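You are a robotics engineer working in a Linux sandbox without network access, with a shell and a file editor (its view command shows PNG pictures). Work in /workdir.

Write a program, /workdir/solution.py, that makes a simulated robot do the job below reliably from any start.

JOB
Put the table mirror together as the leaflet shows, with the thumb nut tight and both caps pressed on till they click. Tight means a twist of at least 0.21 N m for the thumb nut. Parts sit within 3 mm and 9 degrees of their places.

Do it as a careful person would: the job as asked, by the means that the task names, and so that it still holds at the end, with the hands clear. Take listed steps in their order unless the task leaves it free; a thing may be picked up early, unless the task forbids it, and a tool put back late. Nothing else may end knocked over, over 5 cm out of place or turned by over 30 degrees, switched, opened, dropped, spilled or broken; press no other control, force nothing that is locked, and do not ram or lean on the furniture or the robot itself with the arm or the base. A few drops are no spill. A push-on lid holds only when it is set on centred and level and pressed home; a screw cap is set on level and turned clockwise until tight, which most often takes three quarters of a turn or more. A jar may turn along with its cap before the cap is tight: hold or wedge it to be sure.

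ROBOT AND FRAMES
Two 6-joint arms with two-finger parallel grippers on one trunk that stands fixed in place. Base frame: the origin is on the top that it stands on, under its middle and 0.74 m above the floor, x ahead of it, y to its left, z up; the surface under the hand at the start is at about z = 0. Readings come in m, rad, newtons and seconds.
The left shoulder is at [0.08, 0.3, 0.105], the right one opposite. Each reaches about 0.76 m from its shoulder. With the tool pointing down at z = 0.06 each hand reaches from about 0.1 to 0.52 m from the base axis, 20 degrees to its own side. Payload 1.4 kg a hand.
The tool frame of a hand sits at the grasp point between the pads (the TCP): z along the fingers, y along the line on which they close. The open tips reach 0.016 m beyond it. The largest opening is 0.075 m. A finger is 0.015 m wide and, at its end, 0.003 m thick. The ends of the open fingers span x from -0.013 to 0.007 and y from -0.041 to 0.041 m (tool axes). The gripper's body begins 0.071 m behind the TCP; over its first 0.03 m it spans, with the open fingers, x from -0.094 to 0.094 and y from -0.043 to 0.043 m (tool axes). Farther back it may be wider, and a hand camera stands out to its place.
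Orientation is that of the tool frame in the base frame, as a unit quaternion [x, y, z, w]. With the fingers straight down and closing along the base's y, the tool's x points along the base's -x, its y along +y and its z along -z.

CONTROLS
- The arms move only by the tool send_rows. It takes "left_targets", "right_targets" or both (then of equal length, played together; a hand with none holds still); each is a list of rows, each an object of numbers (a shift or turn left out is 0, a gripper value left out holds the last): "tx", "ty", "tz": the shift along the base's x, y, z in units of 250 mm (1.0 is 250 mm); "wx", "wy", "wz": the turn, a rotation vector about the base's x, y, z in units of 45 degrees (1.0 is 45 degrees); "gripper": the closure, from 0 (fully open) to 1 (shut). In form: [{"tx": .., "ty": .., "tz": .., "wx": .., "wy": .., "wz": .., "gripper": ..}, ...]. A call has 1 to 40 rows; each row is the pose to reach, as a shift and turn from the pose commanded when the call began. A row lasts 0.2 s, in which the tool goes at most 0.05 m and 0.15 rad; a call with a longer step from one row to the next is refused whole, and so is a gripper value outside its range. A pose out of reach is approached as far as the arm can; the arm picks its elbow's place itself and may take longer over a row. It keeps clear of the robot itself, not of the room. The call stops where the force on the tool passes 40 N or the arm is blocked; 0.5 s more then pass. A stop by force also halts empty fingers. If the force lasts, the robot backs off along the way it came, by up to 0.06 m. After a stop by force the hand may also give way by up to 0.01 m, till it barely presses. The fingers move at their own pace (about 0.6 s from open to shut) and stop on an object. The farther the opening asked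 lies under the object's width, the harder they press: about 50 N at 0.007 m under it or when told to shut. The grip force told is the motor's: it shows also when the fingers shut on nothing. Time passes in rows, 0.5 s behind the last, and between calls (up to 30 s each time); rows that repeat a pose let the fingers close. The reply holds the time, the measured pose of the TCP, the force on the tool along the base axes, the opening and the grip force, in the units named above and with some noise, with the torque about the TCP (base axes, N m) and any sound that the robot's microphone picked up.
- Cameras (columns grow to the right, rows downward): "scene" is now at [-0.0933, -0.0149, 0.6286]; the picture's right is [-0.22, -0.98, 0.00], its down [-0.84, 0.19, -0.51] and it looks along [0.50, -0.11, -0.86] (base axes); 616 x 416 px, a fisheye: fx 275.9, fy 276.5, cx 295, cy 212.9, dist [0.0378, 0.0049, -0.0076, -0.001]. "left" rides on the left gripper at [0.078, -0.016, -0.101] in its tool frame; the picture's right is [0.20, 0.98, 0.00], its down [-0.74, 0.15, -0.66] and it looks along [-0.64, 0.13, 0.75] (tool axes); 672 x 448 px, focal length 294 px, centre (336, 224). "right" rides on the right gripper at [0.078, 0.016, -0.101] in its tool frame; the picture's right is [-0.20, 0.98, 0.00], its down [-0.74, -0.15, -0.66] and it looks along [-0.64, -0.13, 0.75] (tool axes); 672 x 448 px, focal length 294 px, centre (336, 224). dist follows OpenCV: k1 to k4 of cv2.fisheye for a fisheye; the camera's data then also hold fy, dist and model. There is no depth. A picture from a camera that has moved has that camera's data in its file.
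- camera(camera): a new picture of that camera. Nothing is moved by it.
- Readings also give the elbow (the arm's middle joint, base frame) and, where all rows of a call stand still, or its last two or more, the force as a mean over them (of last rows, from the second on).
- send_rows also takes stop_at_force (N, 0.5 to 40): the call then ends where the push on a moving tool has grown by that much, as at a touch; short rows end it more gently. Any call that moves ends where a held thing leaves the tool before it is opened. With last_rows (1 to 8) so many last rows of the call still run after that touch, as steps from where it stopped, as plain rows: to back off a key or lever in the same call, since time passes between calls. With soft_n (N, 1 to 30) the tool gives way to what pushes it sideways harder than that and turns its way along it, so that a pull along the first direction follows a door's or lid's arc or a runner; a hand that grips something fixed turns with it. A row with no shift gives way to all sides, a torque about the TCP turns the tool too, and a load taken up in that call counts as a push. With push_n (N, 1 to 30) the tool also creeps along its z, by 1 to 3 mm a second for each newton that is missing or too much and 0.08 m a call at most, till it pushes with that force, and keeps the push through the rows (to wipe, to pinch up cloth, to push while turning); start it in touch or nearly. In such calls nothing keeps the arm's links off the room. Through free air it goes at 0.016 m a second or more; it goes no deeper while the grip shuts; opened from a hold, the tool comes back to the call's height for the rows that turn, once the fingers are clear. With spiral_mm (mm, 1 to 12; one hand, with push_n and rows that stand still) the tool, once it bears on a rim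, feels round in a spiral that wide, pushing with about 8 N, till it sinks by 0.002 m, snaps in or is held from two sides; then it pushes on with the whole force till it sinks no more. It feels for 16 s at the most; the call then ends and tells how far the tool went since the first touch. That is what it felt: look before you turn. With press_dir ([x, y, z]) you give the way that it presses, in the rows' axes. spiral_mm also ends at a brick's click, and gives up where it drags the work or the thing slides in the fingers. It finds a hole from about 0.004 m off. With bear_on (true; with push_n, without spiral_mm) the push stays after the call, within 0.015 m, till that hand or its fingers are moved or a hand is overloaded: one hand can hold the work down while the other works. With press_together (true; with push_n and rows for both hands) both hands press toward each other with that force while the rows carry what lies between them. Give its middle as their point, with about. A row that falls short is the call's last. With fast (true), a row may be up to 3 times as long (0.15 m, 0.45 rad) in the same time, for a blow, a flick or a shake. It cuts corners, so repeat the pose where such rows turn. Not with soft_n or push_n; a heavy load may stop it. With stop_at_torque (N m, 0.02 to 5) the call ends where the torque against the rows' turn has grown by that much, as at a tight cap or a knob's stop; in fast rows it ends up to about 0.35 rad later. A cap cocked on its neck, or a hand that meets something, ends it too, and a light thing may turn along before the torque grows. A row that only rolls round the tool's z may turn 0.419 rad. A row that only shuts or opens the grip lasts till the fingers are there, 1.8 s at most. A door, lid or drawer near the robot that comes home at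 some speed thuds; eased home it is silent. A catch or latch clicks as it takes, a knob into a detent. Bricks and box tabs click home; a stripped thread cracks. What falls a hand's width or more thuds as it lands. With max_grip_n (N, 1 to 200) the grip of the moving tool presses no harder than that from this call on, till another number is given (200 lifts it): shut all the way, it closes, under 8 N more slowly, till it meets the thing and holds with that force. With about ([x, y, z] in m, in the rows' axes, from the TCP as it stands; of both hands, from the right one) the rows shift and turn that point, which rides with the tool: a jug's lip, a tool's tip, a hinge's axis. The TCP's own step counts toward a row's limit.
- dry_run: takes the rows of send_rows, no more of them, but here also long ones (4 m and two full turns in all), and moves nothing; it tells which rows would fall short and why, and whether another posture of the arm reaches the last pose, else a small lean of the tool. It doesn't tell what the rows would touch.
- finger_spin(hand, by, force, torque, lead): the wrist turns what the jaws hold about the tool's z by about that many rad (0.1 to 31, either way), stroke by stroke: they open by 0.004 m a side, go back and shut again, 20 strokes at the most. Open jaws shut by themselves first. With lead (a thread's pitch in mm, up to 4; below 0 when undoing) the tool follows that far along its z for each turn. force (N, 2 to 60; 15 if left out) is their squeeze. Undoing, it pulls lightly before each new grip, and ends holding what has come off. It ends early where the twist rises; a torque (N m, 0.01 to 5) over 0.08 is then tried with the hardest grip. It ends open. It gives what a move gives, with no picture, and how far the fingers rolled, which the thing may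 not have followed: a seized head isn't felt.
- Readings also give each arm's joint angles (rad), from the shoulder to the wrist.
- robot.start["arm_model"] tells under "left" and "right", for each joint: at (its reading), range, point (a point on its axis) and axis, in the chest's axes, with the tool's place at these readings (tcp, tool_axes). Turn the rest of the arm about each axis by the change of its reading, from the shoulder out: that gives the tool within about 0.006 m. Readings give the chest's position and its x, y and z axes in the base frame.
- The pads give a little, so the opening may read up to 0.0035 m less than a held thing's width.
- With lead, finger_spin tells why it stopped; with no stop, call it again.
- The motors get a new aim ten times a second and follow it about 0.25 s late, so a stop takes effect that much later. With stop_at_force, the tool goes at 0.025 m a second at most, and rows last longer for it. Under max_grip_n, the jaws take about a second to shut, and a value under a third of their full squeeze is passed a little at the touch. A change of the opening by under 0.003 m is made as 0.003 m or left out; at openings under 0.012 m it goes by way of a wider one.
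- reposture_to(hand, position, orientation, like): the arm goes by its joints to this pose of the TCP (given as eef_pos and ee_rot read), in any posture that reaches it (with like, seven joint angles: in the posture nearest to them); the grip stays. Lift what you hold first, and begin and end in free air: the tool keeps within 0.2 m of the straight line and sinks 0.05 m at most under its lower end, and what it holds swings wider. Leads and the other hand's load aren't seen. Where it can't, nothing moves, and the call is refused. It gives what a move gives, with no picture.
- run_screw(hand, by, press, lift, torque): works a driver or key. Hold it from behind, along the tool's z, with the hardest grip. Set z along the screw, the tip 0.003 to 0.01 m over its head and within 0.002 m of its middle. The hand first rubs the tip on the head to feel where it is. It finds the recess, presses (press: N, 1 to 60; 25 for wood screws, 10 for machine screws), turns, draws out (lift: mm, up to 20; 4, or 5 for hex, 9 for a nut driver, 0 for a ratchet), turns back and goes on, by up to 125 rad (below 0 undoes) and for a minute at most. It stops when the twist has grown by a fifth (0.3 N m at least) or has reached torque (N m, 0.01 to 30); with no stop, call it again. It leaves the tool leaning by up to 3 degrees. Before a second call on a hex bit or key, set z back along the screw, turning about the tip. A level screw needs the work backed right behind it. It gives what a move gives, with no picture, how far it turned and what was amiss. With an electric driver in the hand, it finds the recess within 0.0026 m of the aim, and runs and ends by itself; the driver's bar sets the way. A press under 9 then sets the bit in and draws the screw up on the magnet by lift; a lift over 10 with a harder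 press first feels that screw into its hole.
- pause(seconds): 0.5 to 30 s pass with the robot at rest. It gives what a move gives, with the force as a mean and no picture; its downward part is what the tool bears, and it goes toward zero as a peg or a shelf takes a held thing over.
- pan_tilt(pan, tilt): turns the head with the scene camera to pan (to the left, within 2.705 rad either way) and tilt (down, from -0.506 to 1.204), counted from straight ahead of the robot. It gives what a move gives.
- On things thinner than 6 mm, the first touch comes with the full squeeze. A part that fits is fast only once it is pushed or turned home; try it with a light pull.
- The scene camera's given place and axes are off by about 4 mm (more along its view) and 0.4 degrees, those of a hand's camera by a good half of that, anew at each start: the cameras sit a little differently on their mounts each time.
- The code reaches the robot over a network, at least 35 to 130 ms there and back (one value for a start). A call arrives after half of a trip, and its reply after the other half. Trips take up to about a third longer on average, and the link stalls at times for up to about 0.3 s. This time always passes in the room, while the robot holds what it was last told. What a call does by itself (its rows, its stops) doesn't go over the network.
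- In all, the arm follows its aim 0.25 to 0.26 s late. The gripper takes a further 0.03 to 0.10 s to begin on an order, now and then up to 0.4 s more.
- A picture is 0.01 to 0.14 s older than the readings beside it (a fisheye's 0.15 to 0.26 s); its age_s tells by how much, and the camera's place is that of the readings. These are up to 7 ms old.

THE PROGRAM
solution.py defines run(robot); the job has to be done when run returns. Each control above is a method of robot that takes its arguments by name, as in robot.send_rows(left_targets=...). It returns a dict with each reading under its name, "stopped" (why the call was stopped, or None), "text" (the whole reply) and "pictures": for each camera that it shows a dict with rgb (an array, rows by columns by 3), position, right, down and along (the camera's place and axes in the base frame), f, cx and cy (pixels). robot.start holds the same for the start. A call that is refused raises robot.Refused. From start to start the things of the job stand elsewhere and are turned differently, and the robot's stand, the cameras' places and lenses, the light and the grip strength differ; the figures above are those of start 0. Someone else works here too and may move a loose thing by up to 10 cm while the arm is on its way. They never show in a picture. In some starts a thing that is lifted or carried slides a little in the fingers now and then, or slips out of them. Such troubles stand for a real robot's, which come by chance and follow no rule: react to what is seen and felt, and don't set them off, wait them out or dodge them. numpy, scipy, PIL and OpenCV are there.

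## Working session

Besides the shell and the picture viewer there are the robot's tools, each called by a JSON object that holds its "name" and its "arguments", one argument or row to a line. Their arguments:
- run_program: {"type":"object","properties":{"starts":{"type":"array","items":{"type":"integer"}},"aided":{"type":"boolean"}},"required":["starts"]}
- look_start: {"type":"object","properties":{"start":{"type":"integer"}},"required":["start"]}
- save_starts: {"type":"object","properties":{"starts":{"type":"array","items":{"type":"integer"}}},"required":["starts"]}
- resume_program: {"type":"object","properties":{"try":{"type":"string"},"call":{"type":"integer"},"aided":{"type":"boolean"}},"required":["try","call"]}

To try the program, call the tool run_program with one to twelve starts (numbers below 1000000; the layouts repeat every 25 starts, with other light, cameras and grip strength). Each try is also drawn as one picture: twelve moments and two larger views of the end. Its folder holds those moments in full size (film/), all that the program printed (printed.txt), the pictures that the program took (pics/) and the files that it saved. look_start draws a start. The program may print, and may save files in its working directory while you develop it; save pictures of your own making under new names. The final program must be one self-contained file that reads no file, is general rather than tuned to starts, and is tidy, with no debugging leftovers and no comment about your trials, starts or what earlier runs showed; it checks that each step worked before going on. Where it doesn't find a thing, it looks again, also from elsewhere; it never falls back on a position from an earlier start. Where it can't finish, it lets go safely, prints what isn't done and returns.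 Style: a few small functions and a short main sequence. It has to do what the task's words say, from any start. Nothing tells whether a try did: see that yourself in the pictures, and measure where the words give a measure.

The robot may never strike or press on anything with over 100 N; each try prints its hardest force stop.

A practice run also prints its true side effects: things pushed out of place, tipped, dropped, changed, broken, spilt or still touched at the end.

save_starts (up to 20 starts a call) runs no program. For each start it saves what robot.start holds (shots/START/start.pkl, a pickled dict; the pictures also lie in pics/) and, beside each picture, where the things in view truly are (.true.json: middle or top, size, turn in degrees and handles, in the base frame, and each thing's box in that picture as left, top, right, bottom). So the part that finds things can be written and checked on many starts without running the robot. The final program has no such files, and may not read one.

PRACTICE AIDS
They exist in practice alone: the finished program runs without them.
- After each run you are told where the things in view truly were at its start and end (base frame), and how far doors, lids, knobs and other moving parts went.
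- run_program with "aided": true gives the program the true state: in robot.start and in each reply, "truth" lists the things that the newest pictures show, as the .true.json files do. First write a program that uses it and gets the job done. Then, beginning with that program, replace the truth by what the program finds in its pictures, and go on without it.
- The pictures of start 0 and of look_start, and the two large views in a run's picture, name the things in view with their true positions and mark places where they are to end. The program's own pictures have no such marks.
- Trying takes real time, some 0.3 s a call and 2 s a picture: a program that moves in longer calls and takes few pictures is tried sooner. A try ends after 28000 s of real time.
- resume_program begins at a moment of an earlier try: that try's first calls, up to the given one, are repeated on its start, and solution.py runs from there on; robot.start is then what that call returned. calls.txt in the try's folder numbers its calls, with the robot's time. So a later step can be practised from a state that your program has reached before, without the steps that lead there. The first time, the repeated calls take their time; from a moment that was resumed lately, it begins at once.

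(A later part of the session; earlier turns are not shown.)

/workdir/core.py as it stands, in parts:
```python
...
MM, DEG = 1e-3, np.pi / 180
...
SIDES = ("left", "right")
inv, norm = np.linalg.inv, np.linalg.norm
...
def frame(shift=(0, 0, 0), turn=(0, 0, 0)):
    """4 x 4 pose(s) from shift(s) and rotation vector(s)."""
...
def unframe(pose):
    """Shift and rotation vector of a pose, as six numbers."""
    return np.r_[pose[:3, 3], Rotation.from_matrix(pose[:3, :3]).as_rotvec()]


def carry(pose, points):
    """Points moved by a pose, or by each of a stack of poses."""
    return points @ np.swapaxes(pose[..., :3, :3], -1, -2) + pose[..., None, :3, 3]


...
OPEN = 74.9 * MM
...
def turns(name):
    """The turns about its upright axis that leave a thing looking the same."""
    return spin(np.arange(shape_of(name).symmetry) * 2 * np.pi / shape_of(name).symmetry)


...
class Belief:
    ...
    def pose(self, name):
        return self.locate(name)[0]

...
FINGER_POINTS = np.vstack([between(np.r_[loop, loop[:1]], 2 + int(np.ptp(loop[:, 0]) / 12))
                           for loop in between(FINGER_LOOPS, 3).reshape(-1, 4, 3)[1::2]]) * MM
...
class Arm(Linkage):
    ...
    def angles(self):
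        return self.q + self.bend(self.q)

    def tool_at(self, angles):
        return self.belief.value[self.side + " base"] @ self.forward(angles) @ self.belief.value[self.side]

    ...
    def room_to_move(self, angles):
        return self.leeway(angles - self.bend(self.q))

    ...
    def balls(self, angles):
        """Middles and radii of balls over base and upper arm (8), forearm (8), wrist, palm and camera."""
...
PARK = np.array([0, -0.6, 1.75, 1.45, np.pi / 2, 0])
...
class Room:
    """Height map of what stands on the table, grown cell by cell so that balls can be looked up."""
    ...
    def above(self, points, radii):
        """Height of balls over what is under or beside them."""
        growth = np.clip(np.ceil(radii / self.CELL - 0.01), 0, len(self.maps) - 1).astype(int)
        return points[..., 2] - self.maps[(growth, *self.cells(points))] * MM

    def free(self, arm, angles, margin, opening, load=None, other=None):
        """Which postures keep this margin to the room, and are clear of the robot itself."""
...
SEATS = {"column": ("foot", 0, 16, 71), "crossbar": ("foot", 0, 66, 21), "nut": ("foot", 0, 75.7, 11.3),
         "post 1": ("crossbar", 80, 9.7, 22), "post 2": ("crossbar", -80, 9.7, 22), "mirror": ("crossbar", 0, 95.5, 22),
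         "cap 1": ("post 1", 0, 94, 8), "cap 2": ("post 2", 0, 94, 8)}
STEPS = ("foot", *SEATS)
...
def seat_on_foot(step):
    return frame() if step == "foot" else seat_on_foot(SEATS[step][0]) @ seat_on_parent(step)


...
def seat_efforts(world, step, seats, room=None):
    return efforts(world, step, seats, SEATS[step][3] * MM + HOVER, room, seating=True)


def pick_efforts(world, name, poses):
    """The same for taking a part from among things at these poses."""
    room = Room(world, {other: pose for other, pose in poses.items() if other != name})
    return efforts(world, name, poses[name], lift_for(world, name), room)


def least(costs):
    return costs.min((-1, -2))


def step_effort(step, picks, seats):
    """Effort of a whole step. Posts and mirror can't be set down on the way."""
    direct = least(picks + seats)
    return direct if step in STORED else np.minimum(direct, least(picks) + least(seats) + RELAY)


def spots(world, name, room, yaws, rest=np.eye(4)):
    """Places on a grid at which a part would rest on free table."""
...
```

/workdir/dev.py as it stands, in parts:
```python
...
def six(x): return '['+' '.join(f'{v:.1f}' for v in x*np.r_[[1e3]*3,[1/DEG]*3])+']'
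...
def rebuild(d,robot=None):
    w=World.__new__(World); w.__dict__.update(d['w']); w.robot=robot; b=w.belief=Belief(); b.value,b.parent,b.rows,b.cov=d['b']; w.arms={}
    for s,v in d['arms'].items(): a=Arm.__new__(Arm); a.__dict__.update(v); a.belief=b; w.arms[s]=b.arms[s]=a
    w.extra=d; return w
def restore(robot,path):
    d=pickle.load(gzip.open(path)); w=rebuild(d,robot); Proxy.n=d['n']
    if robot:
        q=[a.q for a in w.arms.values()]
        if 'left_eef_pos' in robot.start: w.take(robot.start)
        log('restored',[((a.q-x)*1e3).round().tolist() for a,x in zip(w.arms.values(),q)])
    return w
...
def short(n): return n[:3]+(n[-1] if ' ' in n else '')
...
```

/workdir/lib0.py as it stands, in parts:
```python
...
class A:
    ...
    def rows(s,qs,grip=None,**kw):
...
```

```bash
cd /workdir && cat > t_x.py <<'E'
from rp import *
run='026_start103'
w=world=restore(None,f'runs/{run}/ck_026.pkl')
poses=w.poses()
picks = {name: pick_efforts(world, name, world.poses(*STEPS[:k])) for k, name in enumerate(STEPS)}
sites = np.r_[poses["foot"] @ turns("foot"), spots(world, "foot", Room(world, world.poses("foot")), range(0, 360, 15))]
print(len(sites),np.unique(sites[:,:2,3].round(2),axis=0).tolist())
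for step in SEATS:
    s=seat_efforts(world, step, sites @ seat_on_foot(step))
    print(step,np.isfinite(s).any(-1).sum(0),np.isfinite(step_effort(step,picks[step],s)).sum())
print(picks['mirror'])
costs = np.r_[-1, -1, np.zeros(len(sites) - 2)]
for step in SEATS: costs+=step_effort(step, picks[step], seat_efforts(world, step, sites @ seat_on_foot(step)))
print(np.isfinite(costs).sum())
for k in np.argsort(costs)[:12]:
    site=sites[k]; start=w.poses(); poses = {**start, "foot": site, **{step: site @ seat_on_foot(step) for step in SEATS}}
    room=Room(w,poses); out=[bool(room.free(arm, PARK[None], 15 * MM, OPEN, other=PARK)) for arm in world.arms.values()]
    for step in reversed(SEATS):
        poses[step] = start[step]
        seats = seat_efforts(world, step, site @ seat_on_foot(step), Room(world, poses)); p=pick_efforts(world, step, poses)
        out.append(f'{short(step)} {least(p):.1f} {least(seats):.1f} {step_effort(step,p,seats):.1f}')
    print(six(unframe(site)),round(costs[k],1),out)
E
python t_x.py
```

```text
3456 [[0.16, -0.16], [0.16, -0.14], [0.18, -0.12], [0.18, -0.1], [0.2, -0.08], [0.2, -0.06], [0.22, -0.36], [0.22, -0.34], [0.22, -0.32], [0.22, -0.08], [0.22, -0.06], [0.22, -0.04], [0.22, 0.2], [0.22, 0.22], [0.22, 0.24], [0.22, 0.26], [0.22, 0.28], [0.22, 0.32], [0.22, 0.34], [0.22, 0.36], [0.24, -0.36], [0.24, -0.34], [0.24, -0.32], [0.24, -0.3], [0.24, -0.06], [0.24, -0.04], [0.24, 0.18], [0.24, 0.2], [0.24, 0.22], [0.24, 0.24], [0.24, 0.26], [0.24, 0.28], [0.24, 0.3], [0.24, 0.32], [0.24, 0.34], [0.24, 0.36], [0.26, -0.36], [0.26, -0.34], [0.26, -0.32], [0.26, -0.06], [0.26, -0.04], [0.26, 0.16], [0.26, 0.18], [0.26, 0.2], [0.26, 0.22], [0.26, 0.24], [0.26, 0.26], [0.26, 0.28], [0.26, 0.3], [0.26, 0.32], [0.26, 0.34], [0.26, 0.36], [0.28, -0.36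], [0.28, -0.34], [0.28, -0.06], [0.28, -0.04], [0.28, -0.02], [0.28, 0.14], [0.28, 0.16], [0.28, 0.18], [0.28, 0.2], [0.28, 0.22], [0.28, 0.24], [0.28, 0.26], [0.28, 0.28], [0.28, 0.3], [0.28, 0.32], [0.28, 0.34], [0.28, 0.36], [0.3, -0.36], [0.3, -0.34], [0.3, -0.08], [0.3, -0.06], [0.3, -0.04], [0.3, -0.02], [0.3, 0.14], [0.3, 0.16], [0.3, 0.18], [0.3, 0.2], [0.3, 0.22], [0.3, 0.24], [0.3, 0.26], [0.3, 0.28], [0.3, 0.3], [0.3, 0.32], [0.3, 0.34], [0.3, 0.36], [0.32, -0.36], [0.32, -0.34], [0.32, -0.1], [0.32, -0.08], [0.32, -0.06], [0.32, -0.04], [0.32, -0.02], [0.32, 0.0], [0.32, 0.02], [0.32, 0.18], [0.32, 0.2], [0.32, 0.22], [0.32, 0.24], [0.32, 0.26], [0.32, 0.28], [0.32, 0.3], [0.32, 0.32], [0.32, 0.34], [0.32, 0.36], [0.34, -0.36], [0.34, -0.34], [0.34, -0.14], [0.34, -0.12], [0.34, -0.1], [0.34, -0.08], [0.34, -0.06], [0.34, -0.04], [0.34, -0.02], [0.34, 0.0], [0.34, 0.02], [0.34, 0.04], [0.34, 0.06], [0.34, 0.2], [0.34, 0.22], [0.34, 0.24], [0.34, 0.26], [0.34, 0.28], [0.34, 0.3], [0.34, 0.32], [0.34, 0.34], [0.34, 0.36], [0.35, -0.08], [0.36, -0.36], [0.36, -0.34], [0.36, -0.18], [0.36, -0.16], [0.36, -0.14], [0.36, -0.12], [0.36, -0.1], [0.36, -0.08], [0.36, -0.06], [0.36, -0.04], [0.36, -0.02], [0.36, 0.0], [0.36, 0.02], [0.36, 0.22], [0.36, 0.24], [0.36, 0.26], [0.36, 0.28], [0.36, 0.3], [0.36, 0.32], [0.36, 0.34], [0.38, -0.36], [0.38, -0.34], [0.38, -0.32], [0.38, -0.16], [0.38, -0.14], [0.38, -0.12], [0.38, -0.1], [0.38, -0.08], [0.38, -0.06], [0.38, -0.04], [0.38, -0.02], [0.38, 0.0], [0.38, 0.24], [0.38, 0.26], [0.38, 0.28], [0.38, 0.3], [0.38, 0.32], [0.4, -0.36], [0.4, -0.34], [0.4, -0.32], [0.4, -0.3], [0.4, -0.28], [0.4, -0.26], [0.4, -0.24], [0.4, -0.12], [0.4, -0.1], [0.4, -0.08], [0.4, -0.06], [0.4, -0.04], [0.4, -0.02], [0.4, 0.26], [0.4, 0.28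], [0.4, 0.3], [0.42, -0.36], [0.42, -0.34], [0.42, -0.32], [0.42, -0.3], [0.42, -0.28], [0.42, -0.26], [0.42, -0.1], [0.42, -0.08], [0.42, -0.06], [0.42, -0.04], [0.42, 0.28], [0.44, -0.36], [0.44, -0.34], [0.44, -0.32], [0.44, -0.3], [0.44, -0.28], [0.44, -0.08], [0.46, -0.34], [0.46, -0.32], [0.46, -0.3], [0.48, -0.34], [0.48, -0.32]]
column [2784 2513] 3456
crossbar [2670 1956] 3454
nut [2136 1472] 3277
post 1 [2777 2330] 3450
post 2 [2770 2330] 3450
mirror [1903 1678] 1674
cap 1 [1717 1416] 2718
cap 2 [1722 1422] 2723
[[ inf  inf  inf  inf  inf  inf  inf  inf  inf  inf  inf]
 [ inf  inf 1.51 1.21 1.34  inf  inf  inf 1.27 1.52  inf]]
1156
[200.0 -80.0 0.0 -0.0 -0.0 -120.0] 16.3 [True, False, 'cap2 0.6 1.9 2.7', 'cap1 0.6 1.9 2.7', 'mir 1.2 0.9 2.1', 'pos2 0.6 0.9 1.5', 'pos1 0.7 0.8 1.9', 'nut 1.1 0.9 5.0', 'cro 0.5 0.6 1.2', 'col 0.6 0.7 1.3']
[220.0 -80.0 0.0 -0.0 -0.0 -120.0] 16.4 [True, False, 'cap2 0.6 1.9 2.7', 'cap1 0.6 1.9 2.7', 'mir 1.2 0.9 2.1', 'pos2 0.6 0.9 1.6', 'pos1 0.7 0.7 1.7', 'nut 1.1 0.9 5.1', 'cro 0.5 0.7 1.2', 'col 0.6 0.7 1.3']
[220.0 -60.0 0.0 -0.0 -0.0 -120.0] 16.4 [True, False, 'cap2 0.6 2.0 2.7', 'cap1 0.6 1.9 2.7', 'mir 1.2 0.9 2.1', 'pos2 0.6 0.9 1.5', 'pos1 0.7 0.7 1.7', 'nut 1.1 0.9 5.1', 'cro 0.5 0.7 1.2', 'col 0.6 0.7 1.3']
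[200.0 -60.0 0.0 0.0 0.0 60.0] 16.4 [True, False, 'cap2 0.6 1.9 2.6', 'cap1 0.6 2.0 2.7', 'mir 1.2 0.9 2.1', 'pos2 0.6 0.7 1.8', 'pos1 0.7 0.8 1.7', 'nut 1.1 0.9 5.1', 'cro 0.5 0.7 1.2', 'col 0.6 0.7 1.3']
[200.0 -80.0 0.0 0.0 0.0 60.0] 16.4 [True, False, 'cap2 0.6 1.9 2.7', 'cap1 0.6 1.9 2.7', 'mir 1.2 0.9 2.1', 'pos2 0.6 0.8 1.9', 'pos1 0.7 0.8 1.6', 'nut 1.1 0.9 5.0', 'cro 0.5 0.6 1.2', 'col 0.6 0.7 1.3']
[200.0 -80.0 0.0 -0.0 -0.0 -135.0] 16.4 [True, False, 'cap2 0.6 1.9 2.7', 'cap1 0.6 2.0 2.8', 'mir 1.2 0.9 2.1', 'pos2 0.6 0.8 1.6', 'pos1 0.7 0.7 1.7', 'nut 1.1 0.9 5.0', 'cro 0.5 0.6 1.2', 'col 0.6 0.7 1.3']
[220.0 -80.0 0.0 -0.0 -0.0 -135.0] 16.4 [True, False, 'cap2 0.6 1.9 2.7', 'cap1 0.6 1.9 2.7', 'mir 1.2 0.9 2.1', 'pos2 0.6 0.9 1.6', 'pos1 0.7 0.7 1.7', 'nut 1.1 0.9 5.1', 'cro 0.5 0.7 1.2', 'col 0.6 0.7 1.3']
[220.0 -60.0 0.0 -0.0 -0.0 -135.0] 16.4 [True, False, 'cap2 0.6 2.0 2.7', 'cap1 0.6 1.9 2.7', 'mir 1.2 0.9 2.1', 'pos2 0.6 0.9 1.5', 'pos1 0.7 0.7 1.7', 'nut 1.1 0.9 5.1', 'cro 0.5 0.7 1.2', 'col 0.6 0.7 1.3']
[200.0 -60.0 0.0 -0.0 -0.0 -105.0] 16.5 [True, False, 'cap2 0.6 2.0 2.7', 'cap1 0.6 1.9 2.8', 'mir 1.2 0.9 2.1', 'pos2 0.6 0.8 1.5', 'pos1 0.7 0.7 2.3', 'nut 1.1 0.9 5.1', 'cro 0.5 0.7 1.2', 'col 0.6 0.7 1.3']
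[220.0 -60.0 0.0 0.0 0.0 60.0] 16.5 [True, False, 'cap2 0.6 1.9 2.6', 'cap1 0.6 2.0 2.8', 'mir 1.2 0.9 2.1', 'pos2 0.6 0.7 1.9', 'pos1 0.7 0.9 1.6', 'nut 1.1 0.9 5.1', 'cro 0.5 0.7 1.2', 'col 0.6 0.7 1.3']
[180.0 -100.0 0.0 0.0 0.0 60.0] 16.5 [True, False, 'cap2 0.6 2.0 2.8', 'cap1 0.6 1.9 2.7', 'mir 1.2 0.8 2.1', 'pos2 0.6 1.3 2.1', 'pos1 0.7 0.8 1.7', 'nut 1.1 0.9 5.0', 'cro 0.5 0.6 1.2', 'col 0.6 0.7 1.3']
[200.0 -80.0 0.0 0.0 0.0 45.0] 16.5 [True, False, 'cap2 0.6 2.0 2.7', 'cap1 0.6 1.9 2.7', 'mir 1.2 0.9 2.1', 'pos2 0.6 0.7 1.8', 'pos1 0.7 0.8 1.6', 'nut 1.1 0.9 5.0', 'cro 0.5 0.6 1.2', 'col 0.6 0.7 1.3']
```

```bash
cd /workdir && cat > t_off.py <<'E'
from rp import *
np.set_printoptions(precision=1)
for run in sorted(sum([glob.glob(f'runs/{p}*') for p in sys.argv[1:]],[])):
    f=sorted(glob.glob(run+'/ck_*.pkl'))
    if not f: continue
    w=rebuild(pickle.load(gzip.open(f[-1]))); b=w.belief
    for s in SIDES:
        sd=np.sqrt(np.diag(b.cov))[b.rows[s+' offset']]*1e3
        if sd[3]<20: print(run[5:],s[0],b.value[s+' offset']*1e3,'sd',sd.round(),'sag',b.value[s+' sag']*1e3,'base',six(unframe(inv(frame(w.arms[s].pivots[0]))@b.value[s+' base']@frame(w.arms[s].pivots[0]))),'drag',w.arms[s].drag)
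E
python t_off.py 025 026; cut -c1-220 runs/026_start114/printed.txt | grep -v '\] look' | head -150
```

```text
025_start11 l [ -5.7   1.1 -11.8  26.1 -30.5   9.5] sd [11.  2.  4.  2.  1.  2.] sag [0.  0.8 2.6 6.9 8.9 1. ] base [9.5 2.8 -2.8 -0.0 -0.8 0.1] drag [1.5 0.9 0.9 1.1 1.1 1.2]
025_start11 r [ -2.    3.4 -16.7  17.9   3.  -67.3] sd [11.  3.  5.  2.  1.  3.] sag [0.  0.8 2.7 6.4 8.5 1. ] base [6.8 2.9 0.6 -0.2 -0.2 -0.0] drag [1.4 0.9 1.  1.3 1.3 0.8]
025_start2 l [  6.8  -2.2 -20.2 -80.4  23.6  37.3] sd [11.  6.  5.  3.  2.  3.] sag [0.  0.4 2.3 9.1 9.6 1. ] base [-19.4 9.4 0.9 -0.2 -0.0 -0.1] drag [1.  0.7 1.  0.9 1.1 0.8]
025_start2 r [  1.5   5.7 -12.3 -41.1 -11.5  52. ] sd [11.  2.  4.  2.  1.  2.] sag [0.  0.8 2.7 6.3 9.4 1. ] base [-4.3 1.5 -0.3 0.0 -1.0 0.0] drag [1.1 0.8 0.9 0.7 1.2 0.9]
026_start101 l [ 15.4   7.4   8.   -9.8  -2.2 -25.2] sd [18. 19. 18. 15. 14. 15.] sag [0.  0.9 2.1 3.9 6.  1. ] base [0.6 1.0 -0.9 -0.2 0.4 -0.2] drag [1.  0.7 0.9 1.1 0.9 1. ]
026_start101 r [  1.9   4.6 -16.5   0.9  19.9 -23.7] sd [11.  2.  4.  2.  1.  2.] sag [ 0.   0.7  2.8  6.1 10.8  1. ] base [1.4 -0.2 -1.8 -0.0 -0.8 0.0] drag [0.6 0.9 1.2 0.9 1.3 0.5]
026_start103 r [ 18.7   9.2   5.1 -93.3  21.2  28. ] sd [12.  5.  8.  6.  2.  4.] sag [0.  0.9 2.6 3.7 7.9 1. ] base [-7.0 -0.8 5.0 0.4 -1.2 0.3] drag [0.5 0.6 1.  1.  0.9 0.8]
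026_start112 l [ 4.   2.2 -7.8 44.4 -4.9  3.5] sd [11.  3.  6.  3.  2.  3.] sag [0.  0.9 2.3 4.4 6.  1. ] base [9.1 1.1 -2.5 0.2 -0.9 -0.1] drag [0.7 0.9 1.  1.  0.9 0.8]
026_start112 r [  2.2  14.   -9.7  31.7  22.3 -46.3] sd [11.  2.  5.  3.  1.  3.] sag [0.  0.9 2.8 7.9 8.  1. ] base [4.9 2.8 -1.1 0.0 -1.3 0.0] drag [1.2 0.5 1.  0.9 1.  0.9]
026_start114 l [-3.3 -5.5 -3.8 51.9  9.2 19.5] sd [11.  5.  8.  5.  3.  4.] sag [0.  1.  2.4 2.3 6.2 1. ] base [13.4 -0.3 -1.4 0.6 -0.5 0.0] drag [1.2 0.4 1.1 0.9 1.1 0.8]
026_start114 r [ -7.5  15.4 -16.8  48.3 -40.9 -16. ] sd [11.  2.  4.  2.  1.  2.] sag [ 0.   0.5  2.3  6.5 12.3  1. ] base [12.0 -3.7 -2.3 -0.4 -1.0 -0.1] drag [0.9 0.6 1.2 0.9 0.9 0.8]
[17] CHECKPOINT foot 14s
[18] guess s leaflet 1.26 [0.58 0.1 ] up1
[18] guess s foot 1.09 [ 0.39 -0.14] up1
[18] guess s rack 0.71 [ 0.63 -0.28] up1
[18] guess s holder 0.89 [0.31 0.05] up1
[18] guess s crossbar 1.12 [0.22 0.03] up1
[18] guess s column 1.08 [ 0.21 -0.09] up1
[18] guess s cap 1 0.88 [ 0.42 -0.29] up1
[18] guess s cap 2 0.75 [ 0.73 -0.27] up1
[18] guess s nut 1.5 [ 0.49 -0.25] up1
[29] site [120.0 -60.0 0.0 -0.0 -0.0 -90.0]
[29] choice right 3 1.3
[36] steered right [-0.3 -0.3 -0.3 -0.1 -0.1 -0.4] 4 calls
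[36] at foot pitch 0 roll 0 up -1.0
[39] in hand foot [0.4 -0.0 0.2 0.2 0.2 0.3] w9.5
[45] steered foot [0.0 0.7 0.3 -0.2 -0.1 0.3] 4 calls
[49] lowered foot [-1.2 -0.2 0.9 0.0 -0.3 -0.0]
[52] released foot None [1.0 0.4 -0.0 0.0 0.0 0.1]
done: foot
[52] CHECKPOINT column 142s
[53] choice right 1 1.3
[59] steered right [-0.7 -0.7 -0.4 0.1 -0.1 -0.1] 3 calls
[59] at column pitch 15 roll 0 up -1.0
[62] in hand column [0.8 -0.1 0.2 -0.2 0.2 0.1] w24.6
[68] steered column [0.2 -0.7 -0.2 -0.2 -0.1 0.1] 5 calls
[78] lowered column [-1.0 0.1 0.8 -0.0 0.2 -0.1]
[81] released column foot [-0.1 -0.7 -0.0 -0.1 0.0 1.2]
done: column
[81] CHECKPOINT crossbar 188s
[82] choice right 1 1.4
[86] steered right [-1.0 -0.4 -0.9 0.0 -0.1 0.0] 1 calls
[86] at crossbar pitch 12 roll 0 up -1.0
[89] in hand crossbar [0.4 -0.1 0.1 -0.2 -0.0 0.0] w22.4
[97] steered crossbar [0.4 0.4 -0.6 0.0 -0.2 0.1] 7 calls
[102] lowered crossbar [-0.3 -0.5 1.1 -0.2 0.2 -0.0]
[105] released crossbar foot [-0.2 0.0 0.8 1.3 -0.2 -0.3]
done: crossbar
[105] CHECKPOINT nut 237s
[106] choice right 0 1.5
[116] steered right [0.8 1.6 1.2 -0.4 0.0 0.2] 7 calls
[116] at nut pitch 0 roll 0 up -1.0
[119] in hand nut [-1.0 -0.1 -0.2 0.1 -0.2 -0.1] w28.0
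[124] steered nut [-0.2 0.1 -0.2 0.3 0.0 0.6] 4 calls
[128] lowered nut [0.1 -0.4 6.3 0.1 0.0 -0.1]
[131] released nut foot [0.1 -0.4 -0.7 0.4 0.3 -0.0]
[135] steered right [-0.3 0.2 -0.8 -0.2 0.1 0.0] 1 calls
[135] at nut pitch 0 roll 0 up -1.0
[139] stroke -179 z6.2 M 0.1
[145] stroke -179 z5.6 M 0.06
[150] stroke -180 z5.1 M 0.07
[155] stroke -180 z4.6 M 0.07
[161] stroke -180 z3.9 M 0.08
[166] stroke -180 z3.4 M 0.08
[171] stroke -180 z2.9 M 0.1
[177] stroke -181 z2.5 M 0.07
[183] stroke -180 z2.0 M 0.09
[189] stroke -180 z1.5 M 0.06
[196] stroke -180 z1.0 M 0.08
[202] stroke -180 z0.5 M 0.14
[206] send_rows STOP stopped in row 7 (right hand): the torque grew by the amount asked; the commanded pose is now the measured one
[207] stroke -23 z0.4 M -0.07
[223] stroke -9 z0.4 M 0.05 -0.01 0.01 0.04 0.05 0.06 0.03 0.24 0.3 0.26 0.38 0.38 0.39
done: nut
[225] CHECKPOINT post 1 634s
[226] choice right 1 1.7
[232] steered right [0.2 -0.2 0.3 -0.1 0.2 0.2] 3 calls
[232] at post 1 pitch 15 roll 0 up -1.0
[235] in hand post 1 [-0.5 -0.1 -0.2 0.1 -0.9 -0.1] w15.1
[239] steered post 1 [-0.3 0.1 0.2 0.4 0.3 -0.1] 3 calls
[244] lowered post 1 [-0.9 -0.6 0.1 -0.3 0.5 0.1]
[247] released post 1 crossbar [-1.0 -0.4 -0.2 -0.1 -0.1 0.3]
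done: post 1
[247] CHECKPOINT post 2 669s
[248] choice left 1 1.5
[256] steered left [-0.7 -0.4 0.1 0.3 -0.3 0.1] 4 calls
[256] at post 2 pitch 15 roll 0 up -1.0
[259] in hand post 2 [0.7 0.1 -0.3 -0.3 -0.4 0.1] w15.1
[264] steered post 2 [0.5 0.7 0.3 -0.0 -0.1 0.0] 4 calls
[269] lowered post 2 [1.6 -0.0 1.0 0.5 -0.2 -0.3]
[272] released post 2 crossbar [0.6 -0.3 0.1 -0.2 0.3 -0.4]
done: post 2
[272] CHECKPOINT mirror 707s
[273] choice right 4 10.5
[280] steered right [-0.0 0.9 -0.7 0.1 -0.4 -0.2] 3 calls
[280] at mirror pitch 45 roll 0 up -0.7
[283] in hand mirror [0.4 0.1 1.1 0.3 0.4 0.0] w12.0
[289] steered mirror [-0.2 0.1 -0.2 0.2 -0.0 0.1] 4 calls
[294] lowered mirror [2.4 -0.5 4.1 -0.1 -1.4 0.0]
[297] released mirror crossbar [-0.2 -0.0 0.6 -0.2 -1.3 0.3]
done: mirror
[297] CHECKPOINT cap 1 753s
[298] choice right 1 2.8
[299] TROUBLE no free way for the right arm @ _run_module_as_main>_run_code>run>assemble>fit_part>fetch>pick>reach_for>approach>travel
setback: no free way for the right arm
[299] CHECKPOINT cap 1 762s
[300] choice right 1 2.8
[301] TROUBLE no free way for the right arm @ _run_module_as_main>_run_code>run>assemble>fit_part>fetch>pick>reach_for>approach>travel
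setback: no free way for the right arm
[301] CHECKPOINT cap 1 769s
[302] choice right 1 2.8
[303] TROUBLE no free way for the right arm @ _run_module_as_main>_run_code>run>assemble>fit_part>fetch>pick>reach_for>approach>travel
setback: no free way for the right arm
[303] CHECKPOINT cap 1 778s
[304] choice right 1 2.8
[310] steered right [0.5 -0.3 0.2 -0.2 0.0 0.0] 3 calls
[310] at cap 1 pitch 22 roll 0 up -0.9
[313] in hand cap 1 [-0.2 -0.0 -0.7 0.1 0.4 0.0] w21.6
[317] steered cap 1 [0.3 -0.2 -0.7 0.1 -0.3 -0.1] 3 calls
[321] lowered cap 1 [-1.4 0.5 2.4 0.7 0.8 -0.2]
[324] released cap 1 post 1 [-0.7 -0.2 0.1 0.5 -0.2 -0.3]
[324] choice right 10 0.8
[328] steered right [-0.6 0.3 -0.6 -0.0 -0.2 0.1] 3 calls
[332] send_rows  heard: snap
done: cap 1
[334] CHECKPOINT cap 2 826s
[335] choice right 67 11.9
[346] steered right [0.2 0.5 0.5 0.0 -0.2 0.2] 4 calls
[346] at cap 2 pitch 45 roll 6 up -0.7
[348] TROUBLE the fingers have missed the cap 2 @ _run_module_as_main>_run_code>run>assemble>fit_part>fetch>pick
setback: the fingers have missed the cap 2
[348] CHECKPOINT cap 2 843s
[350] TROUBLE no free way for the right arm @ _run_module_as_main>_run_code>run>assemble>search>approach>travel
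setback: no free way for the right arm
[350] CHECKPOINT cap 2 852s
[352] TROUBLE no free way for the right arm @ _run_module_as_main>_run_code>run>assemble>search>approach>travel
setback: no free way for the right arm
[352] CHECKPOINT cap 2 860s
[360] guess s cap 2 0.43 [-0.05  0.34] up1
[362] guess r cap 2 0.63 [ 0.13 -0.5 ] up-0
[363] guess s cap 2 0.83 [ 0.72 -0.27] up-1
[365] guess r cap 2 1.13 [ 0.72 -0.27] up1
[365] choice right 54 13.1
[376] steered right [-1.4 1.5 -0.7 -0.5 0.0 0.2] 4 calls
[376] at cap 2 pitch 45 roll 13 up -0.7
[379] in hand cap 2 [1.4 0.7 -5.6 -0.1 2.5 16.0] w21.6
[379] halfway [180.0 -241.7 3.0 -11.8 -11.8 -89.4] [180.0 -240.0 0.0 -0.0 -0.0 -90.0]
[384] steered cap 2 [-1.0 0.4 -0.5 -0.1 0.1 0.2] 3 calls
[387] lowered cap 2 [1.1 0.1 4.7 0.3 -0.6 0.4]
[390] released cap 2 None [-2.9 1.6 0.0 0.0 -0.0 -0.7]
[390] choice right 1 2.4
[398] steered right [1.1 0.1 -0.6 -0.0 0.2 -0.0] 1 calls
[398] at cap 2 pitch 22 roll 0 up -0.9
[401] in hand cap 2 [-1.4 -0.0 0.2 0.1 0.4 -0.0] w21.6
[408] steered cap 2 [0.4 -0.8 1.1 -0.0 0.2 0.4] 6 calls
[412] lowered cap 2 [-0.8 1.5 0.8 0.0 0.8 -0.7]
[415] released cap 2 post 2 [-1.0 -0.5 -0.5 0.4 -0.3 -0.7]
[415] choice right 49 0.7
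[419] steered right [-0.1 0.2 -0.1 0.5 -0.2 0.0] 3 calls
[423] send_rows  heard: snap
done: cap 2
```

```bash
cd /workdir && cat >> rp.py <<'E'
def why(w,arm,angles,opening,margin=0.002,load=None):
    """which tests of Room.free fail"""
    out=[]; angles=angles[None]
    for n,p in {**w.poses(arm.held),'walls':None}.items():
        room=Room(w,{} if p is None else {n:p})
        if p is not None: room.maps[room.maps==1000]=0
        pts=carry(arm.tool_at(angles),np.vstack([(FINGER_POINTS + Y * width / 2) * [1, sign, 1] for width in np.ravel(opening) for sign in (-1, 1)]))
        m,r=arm.balls(angles); a=(room.above(pts,np.array([[margin]]))-margin+2*MM)[0]
        if a.min()<0: out.append(f'{n}: finger {a.min()*1e3:.0f} {(a<0).sum()}')
        for wide, deep in ((0.6, 1), (0.85, 0.8), (1, 0.53)):
            a=(room.above(m[:,4:],wide*(r[4:]+margin))-deep*(r[4:]+margin))[0]
            if a.min()<0: out.append(f'{n}: balls {np.flatnonzero(a<0)+4} {a.min()*1e3:.0f}')
    m,r=arm.balls(angles); own=(norm(m[:,16:,None]-m[:,None,:6],axis=-1).min(2)-r[0]-r[16:])[0]
    return out,f'own {own.min()*1e3:.0f}',f'lee {arm.room_to_move(angles)[0]:.3f}'
E
cat > t_x.py <<'E'
from rp import *
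run='026_start114'
for ck in (297,299,301,303,348,350,352):
    w=restore(None,f'runs/{run}/ck_{ck}.pkl'); arm=w.arms['right']
    print(ck,arm.angles(),w.belief.pose('right')[:3,3],round(arm.opening,3),why(w,arm,arm.angles(),arm.opening))
E
python t_x.py; sed -n '/^\[335\]/,/^\[353\]/p' runs/026_start114/printed.txt | cut -c1-200; sed -n 345,350p runs/026_start114/calls.txt | cut -c1-300
```

```text
297 [ 1.35 -0.78  2.16  0.9   1.5  -0.04] [ 0.11 -0.09  0.2 ] 0.033 (['walls: balls [7] -759', 'walls: balls [7 8] -748', 'walls: balls [7 8] -734'], 'own 44', 'lee 0.688')
299 [ 1.34 -0.73  2.06  0.97  1.5  -0.04] [ 0.11 -0.09  0.22] 0.033 (['walls: balls [7 8] -740', 'walls: balls [7 8] -726'], 'own 56', 'lee 0.623')
301 [ 1.34 -0.7   1.96  1.03  1.49 -0.04] [ 0.11 -0.09  0.24] 0.033 (['walls: balls [7] -735', 'walls: balls [7 8] -720'], 'own 68', 'lee 0.565')
303 [ 1.34 -0.65  1.86  1.09  1.49 -0.05] [ 0.11 -0.09  0.26] 0.033 (['walls: balls [7] -713'], 'own 76', 'lee 0.502')
348 [0.02 1.11 0.75 0.51 1.43 0.04] [ 0.72 -0.27  0.02] 0.042 (['rack: finger -22 2', 'rack: balls [25] -6', 'rack: balls [25] -1'], 'own 303', 'lee 0.406')
350 [0.02 1.11 0.67 0.6  1.43 0.04] [ 0.71 -0.27  0.04] 0.042 ([], 'own 294', 'lee 0.327')
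352 [0.02 1.12 0.57 0.69 1.43 0.04] [ 0.71 -0.27  0.06] 0.042 ([], 'own 286', 'lee 0.228')
[335] look s foo 93/63 !cro 59/93 p0.8 !pos2 42/33 p0.9 rac 72/85 hol 75/89 !cap1 66/50 p0.6 | 
[335] choice right 67 11.9
[337] look r rac 76/110 cap2 94/103 | 
[339] look r rac 95/66 cap2 92/126 | 
[341] look r !rac 38/64 p0.9 cap2 83/125 | 
[343] look r rac 80/70 cap2 84/145 | 
[346] look r rac 76/69 cap2 75/147 | 
[346] steered right [0.2 0.5 0.5 0.0 -0.2 0.2] 4 calls
[346] at cap 2 pitch 45 roll 6 up -0.7
[348] TROUBLE the fingers have missed the cap 2 @ _run_module_as_main>_run_code>run>assemble>fit_part>fetch>pick
setback: the fingers have missed the cap 2
[348] CHECKPOINT cap 2 843s
[349] look s foo 93/63 !cro 51/95 p0.9 !pos2 51/33 p0.9 rac 71/87 hol 75/89 cap1 73/55 | 
[350] TROUBLE no free way for the right arm @ _run_module_as_main>_run_code>run>assemble>search>approach>travel
setback: no free way for the right arm
[350] CHECKPOINT cap 2 852s
[351] look s foo 93/63 !cro 50/95 p0.9 !pos2 46/32 p0.9 rac 76/91 hol 76/88 cap1 71/56 | 
[352] TROUBLE no free way for the right arm @ _run_module_as_main>_run_code>run>assemble>search>approach>travel
setback: no free way for the right arm
[352] CHECKPOINT cap 2 860s
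[353] look s foo 95/61 !cro 49/95 p0.9 !pos2 50/32 p0.9 rac 76/104 hol 77/88 cap1 71/56 | 
345 699.8 s send_rows
346 699.9 s camera
347 701.5 s send_rows
348 702.9 s send_rows
349 703.2 s camera
350 709.6 s send_rows
```

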